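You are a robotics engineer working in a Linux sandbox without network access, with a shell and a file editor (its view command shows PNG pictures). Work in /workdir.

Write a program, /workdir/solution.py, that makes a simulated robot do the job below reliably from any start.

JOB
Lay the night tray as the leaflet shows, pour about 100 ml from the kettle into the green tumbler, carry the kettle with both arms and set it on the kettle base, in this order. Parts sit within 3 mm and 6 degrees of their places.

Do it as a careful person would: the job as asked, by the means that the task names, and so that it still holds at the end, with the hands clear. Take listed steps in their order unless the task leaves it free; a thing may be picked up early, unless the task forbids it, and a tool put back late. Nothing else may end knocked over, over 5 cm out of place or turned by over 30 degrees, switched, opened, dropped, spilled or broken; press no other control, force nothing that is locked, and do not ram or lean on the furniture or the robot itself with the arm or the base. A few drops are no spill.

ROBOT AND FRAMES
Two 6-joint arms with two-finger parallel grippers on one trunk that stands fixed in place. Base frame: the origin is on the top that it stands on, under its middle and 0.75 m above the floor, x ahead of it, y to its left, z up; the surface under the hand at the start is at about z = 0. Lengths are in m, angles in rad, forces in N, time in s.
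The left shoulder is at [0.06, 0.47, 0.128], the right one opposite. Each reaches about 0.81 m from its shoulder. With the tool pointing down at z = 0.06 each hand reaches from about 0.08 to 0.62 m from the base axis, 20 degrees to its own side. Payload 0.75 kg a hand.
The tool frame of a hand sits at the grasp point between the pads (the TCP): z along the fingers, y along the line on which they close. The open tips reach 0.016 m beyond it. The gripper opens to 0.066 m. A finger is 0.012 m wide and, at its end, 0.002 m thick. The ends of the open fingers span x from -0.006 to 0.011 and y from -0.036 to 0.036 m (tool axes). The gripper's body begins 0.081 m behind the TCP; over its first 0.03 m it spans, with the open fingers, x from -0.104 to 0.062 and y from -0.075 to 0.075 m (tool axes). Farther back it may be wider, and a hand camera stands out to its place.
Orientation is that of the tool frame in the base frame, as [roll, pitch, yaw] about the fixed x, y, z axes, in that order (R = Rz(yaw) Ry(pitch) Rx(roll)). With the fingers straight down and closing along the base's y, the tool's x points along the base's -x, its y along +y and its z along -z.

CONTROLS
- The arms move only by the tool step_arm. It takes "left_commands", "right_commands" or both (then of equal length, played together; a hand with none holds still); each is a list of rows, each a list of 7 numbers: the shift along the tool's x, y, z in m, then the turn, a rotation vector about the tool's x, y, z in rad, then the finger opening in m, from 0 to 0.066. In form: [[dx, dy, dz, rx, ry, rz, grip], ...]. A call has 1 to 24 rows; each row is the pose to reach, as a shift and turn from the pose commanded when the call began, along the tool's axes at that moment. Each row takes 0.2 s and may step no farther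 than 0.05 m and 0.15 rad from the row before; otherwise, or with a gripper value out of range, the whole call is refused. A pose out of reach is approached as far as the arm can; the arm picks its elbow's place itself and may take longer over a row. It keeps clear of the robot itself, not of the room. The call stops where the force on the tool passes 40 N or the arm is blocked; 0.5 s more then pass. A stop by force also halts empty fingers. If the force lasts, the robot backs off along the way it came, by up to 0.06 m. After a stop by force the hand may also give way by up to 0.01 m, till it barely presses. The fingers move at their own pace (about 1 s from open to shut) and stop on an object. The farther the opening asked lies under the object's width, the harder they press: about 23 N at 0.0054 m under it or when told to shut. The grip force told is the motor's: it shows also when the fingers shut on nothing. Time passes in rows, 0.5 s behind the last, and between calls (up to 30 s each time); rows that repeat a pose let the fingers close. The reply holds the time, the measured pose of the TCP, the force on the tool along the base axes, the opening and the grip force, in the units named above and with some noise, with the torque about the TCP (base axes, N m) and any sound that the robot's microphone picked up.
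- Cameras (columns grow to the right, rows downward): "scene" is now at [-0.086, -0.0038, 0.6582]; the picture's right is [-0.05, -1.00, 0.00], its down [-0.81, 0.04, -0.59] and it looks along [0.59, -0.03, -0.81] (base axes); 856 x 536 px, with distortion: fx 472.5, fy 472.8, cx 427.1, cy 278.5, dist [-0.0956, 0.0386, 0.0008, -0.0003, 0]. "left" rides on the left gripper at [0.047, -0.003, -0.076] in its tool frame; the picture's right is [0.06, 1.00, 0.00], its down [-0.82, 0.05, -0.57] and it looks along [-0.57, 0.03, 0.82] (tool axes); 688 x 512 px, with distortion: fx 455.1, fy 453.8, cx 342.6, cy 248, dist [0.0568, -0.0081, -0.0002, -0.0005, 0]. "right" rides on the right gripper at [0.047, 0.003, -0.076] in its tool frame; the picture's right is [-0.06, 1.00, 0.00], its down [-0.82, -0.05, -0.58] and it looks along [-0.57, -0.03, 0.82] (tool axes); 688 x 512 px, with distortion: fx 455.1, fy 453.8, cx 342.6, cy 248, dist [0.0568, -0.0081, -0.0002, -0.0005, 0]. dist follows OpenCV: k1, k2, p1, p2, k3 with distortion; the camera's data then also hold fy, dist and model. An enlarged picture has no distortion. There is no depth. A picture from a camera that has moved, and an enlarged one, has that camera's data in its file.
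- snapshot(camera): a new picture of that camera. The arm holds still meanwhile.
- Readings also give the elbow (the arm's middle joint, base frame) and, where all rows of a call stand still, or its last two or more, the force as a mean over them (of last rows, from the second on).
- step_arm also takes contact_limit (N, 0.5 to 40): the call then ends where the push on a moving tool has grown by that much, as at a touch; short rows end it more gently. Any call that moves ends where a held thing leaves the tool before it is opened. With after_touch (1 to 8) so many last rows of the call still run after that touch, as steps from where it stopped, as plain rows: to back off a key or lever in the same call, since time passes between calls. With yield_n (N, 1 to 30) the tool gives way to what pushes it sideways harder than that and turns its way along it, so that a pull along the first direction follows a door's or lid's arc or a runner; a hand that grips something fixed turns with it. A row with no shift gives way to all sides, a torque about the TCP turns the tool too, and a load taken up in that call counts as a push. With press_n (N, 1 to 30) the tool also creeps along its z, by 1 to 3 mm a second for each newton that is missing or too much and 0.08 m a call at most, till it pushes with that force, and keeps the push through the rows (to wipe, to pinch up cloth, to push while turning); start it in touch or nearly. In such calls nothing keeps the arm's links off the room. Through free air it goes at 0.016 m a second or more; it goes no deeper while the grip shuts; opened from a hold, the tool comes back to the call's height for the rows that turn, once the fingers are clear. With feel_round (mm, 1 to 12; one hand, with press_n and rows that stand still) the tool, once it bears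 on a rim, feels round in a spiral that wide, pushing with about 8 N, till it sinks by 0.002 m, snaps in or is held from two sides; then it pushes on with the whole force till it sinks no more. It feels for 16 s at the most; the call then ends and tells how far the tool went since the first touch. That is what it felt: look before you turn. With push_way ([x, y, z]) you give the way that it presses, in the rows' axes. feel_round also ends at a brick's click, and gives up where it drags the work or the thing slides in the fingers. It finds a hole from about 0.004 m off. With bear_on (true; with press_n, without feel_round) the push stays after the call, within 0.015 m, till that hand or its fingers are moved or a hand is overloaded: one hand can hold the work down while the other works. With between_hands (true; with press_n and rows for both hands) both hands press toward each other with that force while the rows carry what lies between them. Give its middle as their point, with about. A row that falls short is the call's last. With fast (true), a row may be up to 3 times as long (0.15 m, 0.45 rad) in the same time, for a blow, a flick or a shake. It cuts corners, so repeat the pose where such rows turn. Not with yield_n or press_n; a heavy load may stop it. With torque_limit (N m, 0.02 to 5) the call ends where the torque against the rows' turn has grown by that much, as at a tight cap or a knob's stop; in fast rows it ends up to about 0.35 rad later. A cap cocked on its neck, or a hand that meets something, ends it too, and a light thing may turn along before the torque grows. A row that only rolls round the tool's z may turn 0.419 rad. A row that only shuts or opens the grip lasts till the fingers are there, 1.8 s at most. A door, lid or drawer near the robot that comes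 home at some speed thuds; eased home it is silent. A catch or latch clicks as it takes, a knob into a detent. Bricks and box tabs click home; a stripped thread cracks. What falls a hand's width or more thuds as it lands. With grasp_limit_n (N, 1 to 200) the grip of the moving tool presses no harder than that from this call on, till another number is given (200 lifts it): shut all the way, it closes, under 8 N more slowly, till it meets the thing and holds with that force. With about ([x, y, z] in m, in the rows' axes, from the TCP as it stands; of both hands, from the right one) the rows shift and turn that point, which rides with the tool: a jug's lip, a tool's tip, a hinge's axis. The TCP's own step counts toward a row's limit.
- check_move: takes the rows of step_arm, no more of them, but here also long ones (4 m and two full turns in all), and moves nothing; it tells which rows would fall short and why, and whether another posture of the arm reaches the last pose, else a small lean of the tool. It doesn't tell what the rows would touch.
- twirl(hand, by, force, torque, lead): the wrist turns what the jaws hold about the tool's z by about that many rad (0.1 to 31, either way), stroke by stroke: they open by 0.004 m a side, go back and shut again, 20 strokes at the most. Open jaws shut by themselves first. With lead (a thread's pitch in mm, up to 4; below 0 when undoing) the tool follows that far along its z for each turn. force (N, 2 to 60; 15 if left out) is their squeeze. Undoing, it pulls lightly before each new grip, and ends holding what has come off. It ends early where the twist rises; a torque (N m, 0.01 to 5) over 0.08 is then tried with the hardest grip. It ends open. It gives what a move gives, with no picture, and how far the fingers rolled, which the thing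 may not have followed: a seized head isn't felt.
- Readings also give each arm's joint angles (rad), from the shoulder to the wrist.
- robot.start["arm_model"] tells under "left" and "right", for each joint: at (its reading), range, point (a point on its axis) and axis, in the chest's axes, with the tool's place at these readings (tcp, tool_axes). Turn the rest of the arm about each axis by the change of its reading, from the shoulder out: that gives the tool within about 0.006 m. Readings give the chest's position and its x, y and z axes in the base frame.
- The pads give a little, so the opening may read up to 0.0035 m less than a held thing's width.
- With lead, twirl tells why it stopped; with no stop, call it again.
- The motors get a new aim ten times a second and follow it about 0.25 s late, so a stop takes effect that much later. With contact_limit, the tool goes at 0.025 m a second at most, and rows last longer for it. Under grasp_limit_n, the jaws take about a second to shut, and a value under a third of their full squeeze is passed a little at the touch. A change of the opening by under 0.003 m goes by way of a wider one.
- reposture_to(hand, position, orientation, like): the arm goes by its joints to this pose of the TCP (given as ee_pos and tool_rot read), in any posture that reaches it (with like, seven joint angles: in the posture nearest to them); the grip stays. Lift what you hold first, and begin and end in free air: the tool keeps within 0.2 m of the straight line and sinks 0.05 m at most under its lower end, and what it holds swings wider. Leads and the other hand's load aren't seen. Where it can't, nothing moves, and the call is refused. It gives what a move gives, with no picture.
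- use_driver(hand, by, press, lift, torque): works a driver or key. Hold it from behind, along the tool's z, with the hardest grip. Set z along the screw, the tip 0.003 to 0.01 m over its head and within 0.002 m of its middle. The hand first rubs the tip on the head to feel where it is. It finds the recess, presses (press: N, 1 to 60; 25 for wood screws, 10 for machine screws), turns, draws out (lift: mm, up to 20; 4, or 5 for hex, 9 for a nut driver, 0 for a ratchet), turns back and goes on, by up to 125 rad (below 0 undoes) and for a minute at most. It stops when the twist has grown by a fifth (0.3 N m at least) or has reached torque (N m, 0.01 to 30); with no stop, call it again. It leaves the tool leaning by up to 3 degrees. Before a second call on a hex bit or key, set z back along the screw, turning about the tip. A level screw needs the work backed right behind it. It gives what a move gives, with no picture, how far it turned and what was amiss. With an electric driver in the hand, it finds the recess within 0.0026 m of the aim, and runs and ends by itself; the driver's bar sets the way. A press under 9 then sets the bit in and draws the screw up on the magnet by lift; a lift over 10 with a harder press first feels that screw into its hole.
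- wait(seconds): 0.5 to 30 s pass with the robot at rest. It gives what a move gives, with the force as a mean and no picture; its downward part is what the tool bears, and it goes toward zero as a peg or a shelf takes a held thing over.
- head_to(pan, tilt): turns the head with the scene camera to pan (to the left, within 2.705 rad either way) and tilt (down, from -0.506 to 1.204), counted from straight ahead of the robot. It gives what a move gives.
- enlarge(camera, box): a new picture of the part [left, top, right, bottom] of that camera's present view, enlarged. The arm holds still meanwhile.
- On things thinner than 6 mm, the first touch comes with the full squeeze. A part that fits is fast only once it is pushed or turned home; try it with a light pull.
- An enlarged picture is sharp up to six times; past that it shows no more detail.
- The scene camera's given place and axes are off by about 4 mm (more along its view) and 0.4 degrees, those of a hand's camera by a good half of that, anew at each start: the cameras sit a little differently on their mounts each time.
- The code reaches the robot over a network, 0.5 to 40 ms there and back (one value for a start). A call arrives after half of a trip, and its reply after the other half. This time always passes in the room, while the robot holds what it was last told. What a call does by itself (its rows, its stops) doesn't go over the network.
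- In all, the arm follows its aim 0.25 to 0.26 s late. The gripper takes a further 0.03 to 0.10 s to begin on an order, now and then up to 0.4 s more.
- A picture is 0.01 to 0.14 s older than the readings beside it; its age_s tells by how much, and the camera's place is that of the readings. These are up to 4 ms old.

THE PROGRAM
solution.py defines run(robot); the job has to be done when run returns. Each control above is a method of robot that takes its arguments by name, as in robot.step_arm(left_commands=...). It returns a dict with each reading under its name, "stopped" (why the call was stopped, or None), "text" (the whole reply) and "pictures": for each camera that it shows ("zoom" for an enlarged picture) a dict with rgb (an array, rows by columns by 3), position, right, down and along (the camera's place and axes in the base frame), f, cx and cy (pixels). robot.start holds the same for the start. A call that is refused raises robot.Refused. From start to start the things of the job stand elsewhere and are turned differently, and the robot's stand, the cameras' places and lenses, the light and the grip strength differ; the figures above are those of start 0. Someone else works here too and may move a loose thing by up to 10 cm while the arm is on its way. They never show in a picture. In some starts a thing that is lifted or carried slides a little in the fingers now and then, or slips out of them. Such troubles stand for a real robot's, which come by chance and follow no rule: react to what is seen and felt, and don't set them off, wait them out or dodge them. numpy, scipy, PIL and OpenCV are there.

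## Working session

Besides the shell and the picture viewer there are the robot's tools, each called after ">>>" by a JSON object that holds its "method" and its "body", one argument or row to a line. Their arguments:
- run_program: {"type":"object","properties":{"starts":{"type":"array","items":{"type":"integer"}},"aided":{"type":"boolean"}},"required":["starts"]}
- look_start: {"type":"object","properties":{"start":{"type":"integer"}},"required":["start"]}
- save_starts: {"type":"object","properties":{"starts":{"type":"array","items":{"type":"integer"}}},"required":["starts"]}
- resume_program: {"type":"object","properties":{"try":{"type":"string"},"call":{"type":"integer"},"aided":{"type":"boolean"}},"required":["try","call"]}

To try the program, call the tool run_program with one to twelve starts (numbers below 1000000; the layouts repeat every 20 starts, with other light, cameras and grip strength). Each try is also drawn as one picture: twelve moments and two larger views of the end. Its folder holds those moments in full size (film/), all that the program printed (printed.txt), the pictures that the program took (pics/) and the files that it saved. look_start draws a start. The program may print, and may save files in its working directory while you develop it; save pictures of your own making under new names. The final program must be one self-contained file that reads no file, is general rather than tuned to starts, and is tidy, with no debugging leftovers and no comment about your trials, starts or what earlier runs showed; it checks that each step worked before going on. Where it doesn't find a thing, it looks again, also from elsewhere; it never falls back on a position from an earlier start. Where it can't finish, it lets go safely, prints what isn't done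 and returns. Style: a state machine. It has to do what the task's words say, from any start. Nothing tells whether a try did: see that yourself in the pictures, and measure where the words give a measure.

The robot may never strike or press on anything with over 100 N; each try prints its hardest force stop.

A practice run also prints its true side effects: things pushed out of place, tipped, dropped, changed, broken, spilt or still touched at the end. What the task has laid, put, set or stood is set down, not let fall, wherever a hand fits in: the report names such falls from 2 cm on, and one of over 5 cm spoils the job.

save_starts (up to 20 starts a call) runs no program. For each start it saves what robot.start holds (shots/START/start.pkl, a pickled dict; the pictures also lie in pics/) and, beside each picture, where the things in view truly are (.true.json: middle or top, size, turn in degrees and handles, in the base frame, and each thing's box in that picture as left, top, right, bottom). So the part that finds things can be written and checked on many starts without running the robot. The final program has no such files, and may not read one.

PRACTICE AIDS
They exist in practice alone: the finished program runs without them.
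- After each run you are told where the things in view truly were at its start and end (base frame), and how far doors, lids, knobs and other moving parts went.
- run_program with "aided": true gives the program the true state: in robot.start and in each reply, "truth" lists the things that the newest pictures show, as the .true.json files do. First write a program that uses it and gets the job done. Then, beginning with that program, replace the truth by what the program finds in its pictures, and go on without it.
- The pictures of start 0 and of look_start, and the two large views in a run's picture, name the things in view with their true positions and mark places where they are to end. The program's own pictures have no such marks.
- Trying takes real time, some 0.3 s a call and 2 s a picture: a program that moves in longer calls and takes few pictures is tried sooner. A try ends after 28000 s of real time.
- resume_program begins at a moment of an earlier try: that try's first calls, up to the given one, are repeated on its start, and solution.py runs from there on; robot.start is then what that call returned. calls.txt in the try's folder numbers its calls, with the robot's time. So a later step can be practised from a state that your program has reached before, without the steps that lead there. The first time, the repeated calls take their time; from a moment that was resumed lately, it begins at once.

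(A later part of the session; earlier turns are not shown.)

```bash
cd /workdir; ls; ls runs | tail -20; wc -l src/*.py
```

```text
dev
mont.py
pics
runs
shots
solution.py
src
start0
v
015_start40
015_start43
015_start45
015_start48
015_start49
015_start52
016_start60
016_start61
016_start62
016_start63
016_start64
016_start67
016_start68
016_start73
016_start74
016_start76
016_start77
016_start79
017_start77
018_start77
   195 src/a_geometry.py
   273 src/b_robot.py
   133 src/c_shapes.py
   198 src/d_vision.py
   156 src/e_things.py
   218 src/f_eyes.py
   175 src/g_planner.py
    48 src/h_calibration.py
   219 src/i_kettle.py
    45 src/j_water.py
   628 src/z_job.py
  2288 total
```

```bash
cd /workdir; cat src/z_job.py
```

```text
# ---------------------------------------------------------------------------------- the job

class State(enum.Enum):
    """Each state is carried out by the method of Job that has its name."""
    BEGIN = enum.auto()
    LOOK = enum.auto()
    CALIBRATE = enum.auto()
    CHOOSE = enum.auto()
    REACH = enum.auto()
    GRASP = enum.auto()
    LIFT = enum.auto()
    CARRY = enum.auto()
    HAND_OVER = enum.auto()
    ALIGN = enum.auto()
    INSERT = enum.auto()
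    SLOT = enum.auto()
    NUDGE = enum.auto()
    RELEASE = enum.auto()
    REACH_KETTLE = enum.auto()
    GRASP_KETTLE = enum.auto()
    BRING_KETTLE = enum.auto()
    TILT = enum.auto()
    FILL = enum.auto()
    MEASURE = enum.auto()
    RETURN_KETTLE = enum.auto()
    SET_DOWN = enum.auto()
    LET_GO = enum.auto()
    RECOVER = enum.auto()
    FREE_HAND = enum.auto()
    GIVE_UP = enum.auto()
    DONE = enum.auto()


MOST_VISITS = 12
SEATED_FIT, KETTLE_FIT = 0.34, 0.2
RISING_RATE, STOPPING_TIME = 0.0012, 1.2
CARD_LEEWAY = 0.0018


class Job:
    """The state machine: every state checks its own result and names the state that follows."""

    def __init__(self, robot):
        self.rig = Rig(robot)
        self.things = make_things()
        self.leaflet, self.board, self.tray, self.kettle, *self.parts = self.things
        self.holder, self.card, self.tumbler = self.parts[0], self.parts[1], self.parts[4]
        self.eyes, self.planner = Eyes(self.rig, self.things), Planner(self.rig, self.things)
        self.view = self.part = self.move = self.hold = None
        self.laid, self.on_tray = [], []
        self.carrier = self.gauge = self.rest = self.kettle_at_first = None
        self.is_carrying, self.level, self.dry_stage = False, NO_WATER, READY
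        self.state = State.BEGIN

    def run(self):
        visits = collections.Counter()
        while self.state is not State.DONE:
            visits[self.state, len(self.laid)] += 1
            if visits[self.state, len(self.laid)] > MOST_VISITS:
                self.state = State.GIVE_UP
            try:
                self.state = getattr(self, self.state.name.lower())()
            except (Trouble, self.rig.robot.Refused) as trouble:
                print(f"{self.state.name.lower()}: {trouble}")
                self.state = State.DONE if self.state is State.GIVE_UP else State.RECOVER

    # ------------------------------------------------------------------ shared steps

    def travel(self, arm, goal):
        if np.abs(goal - arm.aim).max() > 0.01:
            for q in self.planner.route(arm, goal, self.part if self.hold is not None and arm is self.move.arm else None):
                self.rig.swing({arm: q})
        if arm.has_stopped and arm.grip > 0:
            with contextlib.suppress(self.rig.robot.Refused):
                self.rig.reposture(arm, goal)
        self.follow_hand()

    def withdraw(self, arm, away):
        """Slides the hand away; at the edge of its reach, also toward its shoulder."""
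        inward = unit((origin(arm.shoulder) - origin(arm.tool())) * [1, 1, 0])
        tools = shift(away + np.outer(mm(0, 10, 20, 40), inward)) @ arm.tool(arm.aim)
        self.rig.slide(arm, tools[(arm.solve(tools)[1] > -0.05).argmax()], 0.008)
        self.follow_hand()

    def park(self):
        for arm in self.rig.arms:
            self.travel(arm, parked(arm))

    def follow_hand(self):
        if self.hold is not None:
            self.part.pose = self.move.arm.tool() @ inverse(self.hold)

    def seat(self, part):
        return self.tray.pose @ part.place

    def seek(self, thing):
        """Finds a thing from the head, or else from the hands; gives the view that it was measured in."""
        found = self.eyes.find(thing, self.view) or self.eyes.find(thing, self.eyes.overview())
        for arm, (side, pitch) in itertools.product(self.rig.arms, ((0.15, 0), (0.15, 30), (0.38, 10))):
            if not found and self.hold is None:
                self.travel(arm, hand_down(arm, 0.27, side, 0.34, pitch))
                found = self.eyes.find(thing, self.eyes.overview(arm))
                self.park()
        if not found:
            raise Trouble(f"the {thing.name} is nowhere to be seen")
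        return found.views[0]

    def seek_tray(self):
        before = self.tray.pose
        try:
            view = self.seek(self.tray)
        finally:
            self.tray.pose = before if self.tray.pose is None else self.tray.pose
        for part in self.laid:
            part.pose = self.seat(part)
        return view

    def check_seats(self, view):
        """Strikes off the laid parts that do not sit right; gives those that the view has shown."""
        shown = []
        for part in list(self.laid):
            found = self.eyes.match_seated(part, self.seat(part), view)
            is_hidden = found.seen < 4 * part.shape.size or part is self.holder and self.card in self.laid
            if is_hidden or found.quality > SEATED_FIT:
                shown.append(part)
            if part is self.card and found.quality > SEATED_FIT:
                part.pose = found.pose
            if part not in shown or abs(placed(inverse(self.seat(part)), origin(part.pose))[0]) > CARD_LEEWAY:
                self.laid.remove(part)
        return shown

    def two_views(self, radius):
        """Pictures of the held part from its hand and from the head."""
        from_hand = self.eyes.look(self.move.arm)
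        self.follow_hand()
        from_head = self.eyes.zoom(self.view, self.part.middle(), radius)
        from_head.slack = 0.002
        return [from_hand, from_head]

    def check_hold(self, views):
        """Measures how the part lies in the hand; says whether it was seen there."""
        arm = self.move.arm
        if not self.feels_part(arm):
            raise Trouble(f"the {self.part.name} is not in the hand")
        found = self.eyes.match_held(self.part, arm, views)
        if found.quality > GOOD_FIT:
            self.part.pose, self.hold = found.pose, inverse(found.pose) @ arm.tool()
        return found.quality > GOOD_FIT

    def feels_part(self, arm):
        width = self.part.width(self.move.grasp)
        return max(width - 0.007, 0.0003) < arm.width < width + 0.004

    # ------------------------------------------------------------------ looking round

    def begin(self):
        for arm in self.rig.arms:
            self.rig.reposture(arm, parked(arm))
        self.rig.take(self.rig.robot.head_to(pan=0.0, tilt=0.95))
        self.view = self.eyes.overview()
        self.seek(self.tray)
        self.eyes.level_head(self.tray, self.view)
        return State.LOOK

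    def look(self):
        """Makes sure of where everything is, and of which parts sit in their places."""
        self.park()
        self.view = self.eyes.overview()
        self.on_tray = self.check_seats(self.seek_tray())
        for thing in self.things:
            if thing is self.card and thing.pose is None:
                thing.pose = standing(self.board.pose) @ RACK
            if thing not in [self.tray, *self.on_tray] and not self.eyes.confirm(thing, self.view):
                self.seek(thing)
        return State.CHOOSE if all(arm.is_calibrated for arm in self.rig.arms) else State.CALIBRATE

    def calibrate(self):
        """Learns where an arm truly is from pictures of the tray."""
        arm = next(arm for arm in self.rig.arms if not arm.is_calibrated)
        middle, sightings, miss = self.tray.middle(), [], 1.0
        for q in viewpoints(arm, self.planner, middle):
            self.travel(arm, q)
            self.rig.wait(0.5)
            view = self.eyes.look(arm)
            found = self.eyes.match_from_afar(self.tray, view)
            if found.quality > GOOD_FIT + 0.1:
                sightings.append((arm.q, self.tray.pose @ inverse(found.pose) @ view.pose, found.information))
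                miss = fit_errors(arm, sightings, middle)
        arm.is_calibrated = len(sightings) > 3 and miss < 0.003
        if not arm.is_calibrated:
            arm.errors = np.zeros(18)
        return State.LOOK

    # ------------------------------------------------------------------ laying the tray

    def choose(self):
        """Plans the move of the next part, or of one that is in its way."""
        waiting = [part for part in self.parts if part not in self.laid]
        if not waiting:
            return State.DONE if self.kettle_is_home() and self.is_poured() else State.REACH_KETTLE
        part = waiting[0]
        if part not in self.on_tray:
            self.seek(part)
        self.part, self.move = self.planner.next_move(part, self.seat(part), waiting[1:])
        if not self.move:
            raise Trouble(f"no way to take the {part.name}")
        self.part.pose = self.move.start
        return State.REACH

    def reach(self):
        """Brings the open hand before the part, and measures the part from there."""
        arm, part = self.move.arm, self.part
        hover = part.pose @ self.move.grasp @ self.move.roll @ shift(-BACK_OFF * Z)
        arm.grip = part.opening(self.move.grasp)
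        self.travel(arm, arm.solve(hover)[0])
        for _ in range(3):
            found = self.eyes.match_before_hand(part, self.eyes.look(arm), self.view)
            if found.quality < GOOD_FIT:
                return State.LOOK
            part.pose = found.pose
            if not is_near(found.pose, self.move.start, 0.018, 12 * DEG):
                return State.LOOK
            hover = part.pose @ self.move.grasp @ self.move.roll @ shift(-BACK_OFF * Z)
            if is_near(arm.tool(), hover, 0.006, 4 * DEG):
                break
            self.rig.slide(arm, hover)
        self.rig.settle(arm, hover @ shift(0.012 * Z), -0.012 * hover[:3, 2], 0.002)
        return State.GRASP

    def grasp(self):
        """Puts the fingers round the part, makes sure that it still is there, and closes them."""
        arm, part = self.move.arm, self.part
        tool = part.pose @ self.move.grasp @ self.move.roll
        self.rig.settle(arm, tool, -0.01 * tool[:3, 2], 0.0015)
        found = self.eyes.match_resting(part, part.pose, self.eyes.look(arm), 0.002)
        if found.quality < 0.8 * GOOD_FIT:
            raise Trouble(f"the {part.name} is no longer between the fingers")
        self.rig.set_grip([arm], 0.0)
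        if not self.feels_part(arm):
            raise Trouble(f"the fingers missed the {part.name}")
        self.hold = self.move.grasp @ shift(origin(inverse(found.pose @ self.move.grasp) @ arm.tool()) * [1, 0, 1])
        return State.NUDGE if part is self.card and part in self.on_tray else State.LIFT

    def lift(self):
        self.withdraw(self.move.arm, LIFT * Z)
        self.check_hold(self.two_views(self.part.shape.size + 0.03))
        return State.CARRY

    def carry(self):
        """Takes the part to above where it goes, as it now lies in the hand."""
        arm, part = self.move.arm, self.part
        next_up = part is next(other for other in self.parts if other not in self.laid)
        move = self.planner.move(part, self.seat(part) if next_up else None, (arm, self.hold))
        if not move:
            raise Trouble(f"no way to set the {part.name} down")
        self.move = move
        self.travel(arm, arm.solve(shift((LIFT + 0.005) * Z) @ move.goal @ self.hold)[0])
        return State.ALIGN if move.is_final or part.can_stand else State.HAND_OVER

    def hand_over(self):
        """Lets the other hand take the card by its free half."""
        giver, card = self.move.arm, self.part
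        self.rig.slide(giver, self.move.goal @ self.hold)
        self.check_hold(self.two_views(card.shape.size + 0.03))
        taking = self.planner.take_over(card, card.pose, self.seat(card), giver, self.hold)
        if not taking:
            raise Trouble("the other hand cannot take the card")
        taker, tool = taking.arm, card.pose @ taking.grasp
        taker.grip = card.opening(taking.grasp)
        self.travel(taker, taker.solve(tool @ shift(-BACK_OFF * Z))[0])
        self.rig.settle(taker, tool @ shift(-0.04 * Z), -0.012 * tool[:3, 2], 0.002)
        self.rig.settle(taker, tool, -0.01 * tool[:3, 2], 0.0015)
        self.rig.set_grip([taker], 0.0)
        is_taken, leaving = self.feels_part(taker), taker
        if is_taken:
            self.move, self.hold, leaving = taking, inverse(card.pose) @ taker.tool(), giver
        self.rig.set_grip([leaving], card.opening(taking.grasp))
        self.withdraw(leaving, -BACK_OFF * leaving.tool()[:3, 2])
        self.travel(leaving, parked(leaving))
        return State.LIFT if is_taken else State.CARRY

    def way_down(self, goal):
        """Tool poses that lead from above a part's goal down to it, by the way that the arm reaches best."""
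        if not self.move.is_final or self.part is self.card:
            return shift(np.outer(mm(24 if self.move.is_final else 12, -3), Z)) @ goal @ self.hold
        ways = self.part.ways_in(goal) @ self.hold
        rooms = self.move.arm.solve(shift(0.012 * Z) @ ways[:, 0])[1]
        return ways[np.minimum(rooms, 0.15).argmax()]

    def measure_goal(self, views):
        """Where the part has to go, as this hand's camera sees it; None if the tray has been moved."""
        if not self.move.is_final:
            return self.move.goal
        found = self.eyes.match(self.tray, self.tray.pose, views, ([0.004, 0.004, 0.0015], [0.004, 0.004, 0.03]),
                                (0.006, 0.003, 0.002, 0.001))
        if found.quality < GOOD_FIT:
            return None
        found.anchor_views()
        return found.pose @ inverse(self.tray.pose) @ self.move.goal

    def align(self):
        """Measures part and tray in the same pictures, until the part hangs right over its place."""
        arm = self.move.arm
        self.goal = self.move.goal
        for attempt in range(4):
            hover = self.way_down(self.goal)[0]
            self.rig.slide(arm, shift(0.012 * Z) @ hover)
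            views = self.two_views(0.1)
            self.goal = self.measure_goal(views)
            if self.goal is None:
                self.withdraw(arm, 0.01 * Z)
                self.travel(arm, parked(arm))
                self.view = self.eyes.overview()
                self.seek_tray()
                return State.CARRY
            self.check_hold(views)
            if is_near(self.way_down(self.goal)[0], hover, 0.004, 3 * DEG):
                break
        return State.SLOT if self.part is self.card else State.INSERT

    def insert(self):
        """Lowers the part into its place, and checks that it went home."""
        arm = self.move.arm
        hover, *way = self.way_down(self.goal)
        self.rig.settle(arm, hover, 0.01 * Z)
        for tool in way:
            self.rig.slide(arm, tool, 0.003)
        height = origin(self.goal @ self.hold)[2] + 0.0035
        if origin(arm.tool())[2] > height and self.move.is_final:
            self.rig.play({arm: arm.solve(self.part.wiggle(self.goal) @ self.hold)[0]})
        is_home = origin(arm.tool())[2] < height
        views = self.two_views(0.1)
        goal = self.measure_goal(views)
        if self.check_hold(views) and goal is not None:
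            is_home = self.part.pose[2, 3] < goal[2, 3] + 0.0065 if is_home else is_near(self.part.pose, goal)
        if is_home:
            return State.RELEASE
        self.withdraw(arm, 0.025 * Z)
        return State.ALIGN

    def slot(self):
        """Lowers the card to the floor of its slot, and checks that it has not stopped on top of the holder."""
        arm = self.move.arm
        hover, home = self.way_down(self.goal)
        self.rig.settle(arm, hover, 0.01 * Z)
        self.rig.settle(arm, home, 0.012 * Z, 0.001)
        if arm.tool()[2, 3] < home[2, 3] + 0.013:
            return State.RELEASE
        self.withdraw(arm, 0.03 * Z)
        return State.ALIGN

    def nudge(self):
        """Moves the card along its slot by as much as the head saw it to be off."""
        arm, along = self.move.arm, self.move.goal[:3, 0]
        tool = shift(along * dot(along, origin(self.move.goal) - origin(self.move.start))) @ arm.tool()
        self.rig.slide(arm, shift(0.008 * Z) @ tool, 0.003)
        self.rig.settle(arm, tool, 0.008 * Z, 0.0007)
        return State.RELEASE

    def release(self):
        arm, part = self.move.arm, self.part
        self.rig.set_grip([arm], part.opening(self.move.grasp))
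        self.hold = None
        if self.move.is_final:
            self.laid.append(part)
        self.withdraw(arm, -BACK_OFF * arm.tool()[:3, 2])
        return State.LOOK

    # ------------------------------------------------------------------ the kettle

    def is_poured(self):
        return millilitres(self.level) > LEAST_ML

    def kettle_is_home(self):
        """Whether the kettle stands where it stood on its base, however it is turned."""
        view = self.seek(self.kettle)
        found = self.eyes.match(self.kettle, standing(self.kettle.pose), [view], self.kettle.looseness,
                                (0.006, 0.003, 0.002, 0.001), retries=8)
        self.kettle_at_first = origin(found.pose) if self.kettle_at_first is None else self.kettle_at_first
        return found.quality > GOOD_FIT and norm(origin(found.pose) - self.kettle_at_first) < 0.0045

    def match_kettle(self, *guesses):
        """The kettle's best fit in pictures from both hands and from the head."""
        views = [self.eyes.look(arm) for arm in self.rig.arms]
        middles = placed(np.array(guesses), self.kettle.shape.middle)
        radius = self.kettle.shape.size + 0.02 + 0.5 * norm(middles - middles.mean(0)).max()
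        views.append(self.eyes.zoom(self.view, middles.mean(0), radius))
        for view in views:
            view.slack = 0.002
        if len(guesses) > 1:
            guesses = search(views[-1], self.kettle.shape, guesses, 0.012)[:10]
        return max((self.eyes.match(self.kettle, guess, views, (0.006, 0.05), (0.01, 0.006, 0.004, 0.003, 0.002))
                    for guess in guesses), key=lambda found: found.quality)

    def check_carry(self):
        """Measures how the kettle hangs in the hands; gives how far its foot or spout was off."""
        carrier = self.carrier
        self.kettle.pose = carrier.felt()
        found = self.match_kettle(self.kettle.pose)
        if found.quality > KETTLE_FIT:
            self.kettle.pose = found.pose
            carrier.correct(found.pose)
        point = SPOUT if carrier.stage > LIFTED else mm(0, 0, 15)
        return norm((placed(self.kettle.pose, point) - placed(carrier.pose(carrier.stage), point))[:2])

    def reach_kettle(self):
        """Plans the pour, and puts the fingers of the free hands round the handle."""
        kettle = self.kettle
        if not self.carrier:
            self.carrier = Carrier(self.rig, *plan_pour(
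                self.rig, kettle, kettle.pose if self.rest is None else self.rest, self.tumbler,
                self.planner.obstacles(None, [kettle]), origin(self.view.pose)))
        carrier = self.carrier
        free = [(self.rig.arms.index(arm), arm) for arm in carrier.free_arms()]
        carrier.meet(kettle.pose)
        for k, arm in free:
            arm.grip = OPEN
            self.travel(arm, arm.solve(carrier.holds(carrier.stage)[k] @ shift(-0.045 * Z))[0])
        found = self.match_kettle(kettle.pose)
        if found.quality < KETTLE_FIT or not is_near(found.pose, kettle.pose, 0.015, 8 * DEG):
            raise Trouble("the kettle is no longer where it was")
        kettle.pose = found.pose
        for k, arm in free:
            carrier.meet(found.pose_in(k))
            hold = carrier.holds(carrier.stage)[k]
            self.rig.settle(arm, hold @ shift(-0.033 * Z), -0.012 * hold[:3, 2], 0.003)
            self.rig.settle(arm, hold @ OVERREACH[arm.side], -0.01 * hold[:3, 2], 0.0025)
        return State.GRASP_KETTLE

    def grasp_kettle(self):
        """Closes the hands, and lifts the kettle onto its course."""
        carrier = self.carrier
        self.rig.set_grip(self.rig.arms, 0.0)
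        found = self.match_kettle(self.kettle.pose)
        if carrier.free_arms() or found.quality < KETTLE_FIT:
            raise Trouble("a hand has missed the kettle's handle")
        if self.rest is None:
            self.rest = found.pose
            carrier.course = Course(self.rest, placed(self.tumbler.pose, RIM), carrier.course.turn,
                                    self.planner.obstacles(None, [self.kettle]))
        self.is_carrying = True
        carrier.take_up(found.pose)
        self.check_carry()
        if self.kettle.pose[2, 3] < self.rest[2, 3] + 0.012:
            raise Trouble("the kettle has not come off its base")
        return State.MEASURE if self.gauge else State.RETURN_KETTLE if self.is_poured() else State.BRING_KETTLE

    def sees_tumbler(self):
        found = self.eyes.confirm(self.tumbler, self.eyes.zoom(self.view, self.tumbler.middle(), 0.09))
        if found:
            self.tumbler.pose = found.pose
        return bool(found)

    def bring_kettle(self):
        """Carries the kettle until its spout is over the tumbler."""
        if not self.sees_tumbler():
            return State.RETURN_KETTLE
        self.carrier.travel(READY)
        for _ in range(3):
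            if self.check_carry() < 0.006:
                return State.TILT if self.sees_tumbler() else State.RETURN_KETTLE
            self.carrier.move(READY)
        return State.RETURN_KETTLE

    def tilt_to(self, stage):
        if stage > LAST_POUR:
            raise Trouble("the kettle cannot be tilted farther")
        self.carrier.travel(stage)
        self.kettle.pose = self.carrier.felt()

    def tilt(self):
        """Tilts step by step until water runs, and keeps the last picture from before that."""
        self.gauge = Gauge(self.eyes, self.view, self.tumbler, self.kettle, self.level)
        self.gauge.before, self.dry_stage = self.gauge.blueness(), self.carrier.stage
        while True:
            self.tilt_to(self.carrier.stage + np.interp(self.carrier.stage, [44, 66], [4, 1.7]))
            first = self.gauge.blueness()
            self.rig.wait(1.2)
            second = self.gauge.blueness()
            if self.gauge.shows_flow(first, second) or self.gauge.level(second) > max(0.025, self.level + 0.006):
                return State.FILL
            self.gauge.before, self.dry_stage = second, self.carrier.stage

    def fill(self):
        """Keeps a thin stream running until the level is right."""
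        clock, level = self.rig.reply["clock"], self.gauge.level(self.gauge.blueness())
        rate = 0.001
        while millilitres(level + rate * STOPPING_TIME) < WANTED_ML:
            if rate < RISING_RATE:
                self.tilt_to(self.carrier.stage + 0.6)
            self.rig.wait(0.8)
            (clock, level), (earlier, lower) = (self.rig.reply["clock"], self.gauge.level(self.gauge.blueness())), (clock, level)
            rate = np.clip((level - lower) / (clock - earlier), 0, 0.008)
            if self.carrier.stage > self.dry_stage + 6 and level < self.level + 0.005:
                break
        return State.MEASURE

    def measure(self):
        """Tilts back to where the kettle cast the same shadows as before the water ran, and reads the level."""
        highest = self.carrier.stage
        self.carrier.move(self.dry_stage)
        self.tilt_to(self.dry_stage)
        self.rig.wait(2)
        self.level = self.gauge.level(self.gauge.blueness())
        print(f"{millilitres(self.level):.0f} ml are in the tumbler")
        if self.is_poured():
            return State.RETURN_KETTLE
        self.tilt_to(max(self.dry_stage, highest - 4))
        return State.TILT

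    def return_kettle(self):
        """Rights the kettle and carries it back; on the way it looks how far it has slid in the hands."""
        self.gauge = None
        self.carrier.travel(min(self.carrier.stage, READY / 2))
        self.check_carry()
        self.carrier.travel(LIFTED)
        return State.SET_DOWN

    def lower_kettle(self):
        for stage, share, gain in ((-6, 1, 0.5), (-8.5, 1, 0.3), (-10.5, 0.7, 0), (-12, 0.3, 0), (-12.5, 0, 0)):
            self.carrier.move(stage, share, gain)

    def set_down(self):
        """Centres the kettle over its base and lowers it until the base bears it."""
        carrier = self.carrier
        for _ in range(5):
            carrier.move(-3)
            if self.check_carry() < 0.0015:
                break
        self.lower_kettle()
        self.check_carry()
        if self.kettle.pose[2, 3] < self.rest[2, 3] + 0.005:
            return State.LET_GO
        carrier.travel(LIFTED)
        return State.SET_DOWN

    def leave_handle(self, arm):
        self.withdraw(arm, -(0.045 + OVERREACH[arm.side][2, 3]) * arm.tool()[:3, 2])

    def let_go(self):
        self.is_carrying = False
        for arm in self.rig.arms:
            arm.load = np.zeros(3)
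        self.rig.set_grip(self.rig.arms, OPEN)
        for arm in self.rig.arms:
            self.leave_handle(arm)
        self.carrier = self.gauge = None
        return State.LOOK

    # ------------------------------------------------------------------ when something went wrong

    def recover(self):
        """Gets the hand into free air; goes on with what it still holds, or looks anew."""
        if self.view is None or self.tray.pose is None:
            return State.BEGIN
        if self.is_carrying:
            self.rig.wait(0.5)
            self.carrier.find_stage()
            if self.carrier.free_arms():
                return State.FREE_HAND
            return State.MEASURE if self.gauge and self.carrier.stage > self.dry_stage else State.RETURN_KETTLE
        if self.carrier:
            return State.LET_GO
        if self.move:
            arm = self.move.arm
            self.rig.wait(0.5)
            if self.hold is not None and self.feels_part(arm):
                self.check_hold(self.two_views(self.part.shape.size + 0.03))
            else:
                self.hold = None
                self.rig.set_grip([arm], self.part.opening(self.move.grasp))
            if origin(arm.tool())[2] < 0.16:
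                self.withdraw(arm, LIFT * Z if self.hold is not None else -BACK_OFF * arm.tool()[:3, 2])
            if self.hold is not None and arm.has_stopped:
                with contextlib.suppress(self.rig.robot.Refused):
                    self.rig.reposture(arm, arm.aim)
            self.part.distrust(self.move.grasp)
        self.follow_hand()
        return State.LOOK if self.hold is None else State.CARRY

    def free_hand(self):
        """Takes a hand that has lost the kettle away from it, and finds how the kettle now hangs in the other."""
        free = self.carrier.free_arms()
        if len(free) > 1:
            return State.LET_GO
        for arm in free:
            arm.load = np.zeros(3)
            self.leave_handle(arm)
        self.rig.set_grip(free, OPEN)
        found = self.match_kettle(*self.carrier.swings())
        if found.quality < KETTLE_FIT:
            raise Trouble("the kettle is not to be made out")
        self.kettle.pose = found.pose
        return State.REACH_KETTLE

    def give_up(self):
        """Says what is not done, sets down what is held and takes the hands away."""
        steps = [f"laying the {part.name}" for part in self.parts if part not in self.laid]
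        steps += [] if self.is_poured() else ["pouring 100 ml"]
        print("Not done:", ", ".join(steps + ["carrying the kettle and setting it on its base"]))
        if self.is_carrying:
            with contextlib.suppress(Trouble):
                free = self.carrier.free_arms()
                if not free:
                    self.carrier.travel(-3)
                    self.lower_kettle()
                elif len(free) == 1:
                    arm = self.rig.other(*free)
                    self.rig.slide(arm, shift(-arm.tool()[2, 3] * Z) @ arm.tool(), 0.004, contact_limit=15)
        if self.carrier:
            self.let_go()
        if self.hold is not None:
            arm = self.move.arm
            self.move = self.move._replace(is_final=False)
            move = self.planner.move(self.part, None, (arm, self.hold))
            if move and self.part.can_stand:
                self.travel(arm, arm.solve(shift(LIFT * Z) @ move.goal @ self.hold)[0])
            with contextlib.suppress(Trouble):
                height = placed(self.part.pose, self.part.points)[:, 2].min()
                self.rig.slide(arm, shift(-height * Z) @ arm.tool(), 0.004, contact_limit=10)
            self.release()
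        self.park()
        return State.DONE


def run(robot):
    Job(robot).run()
```

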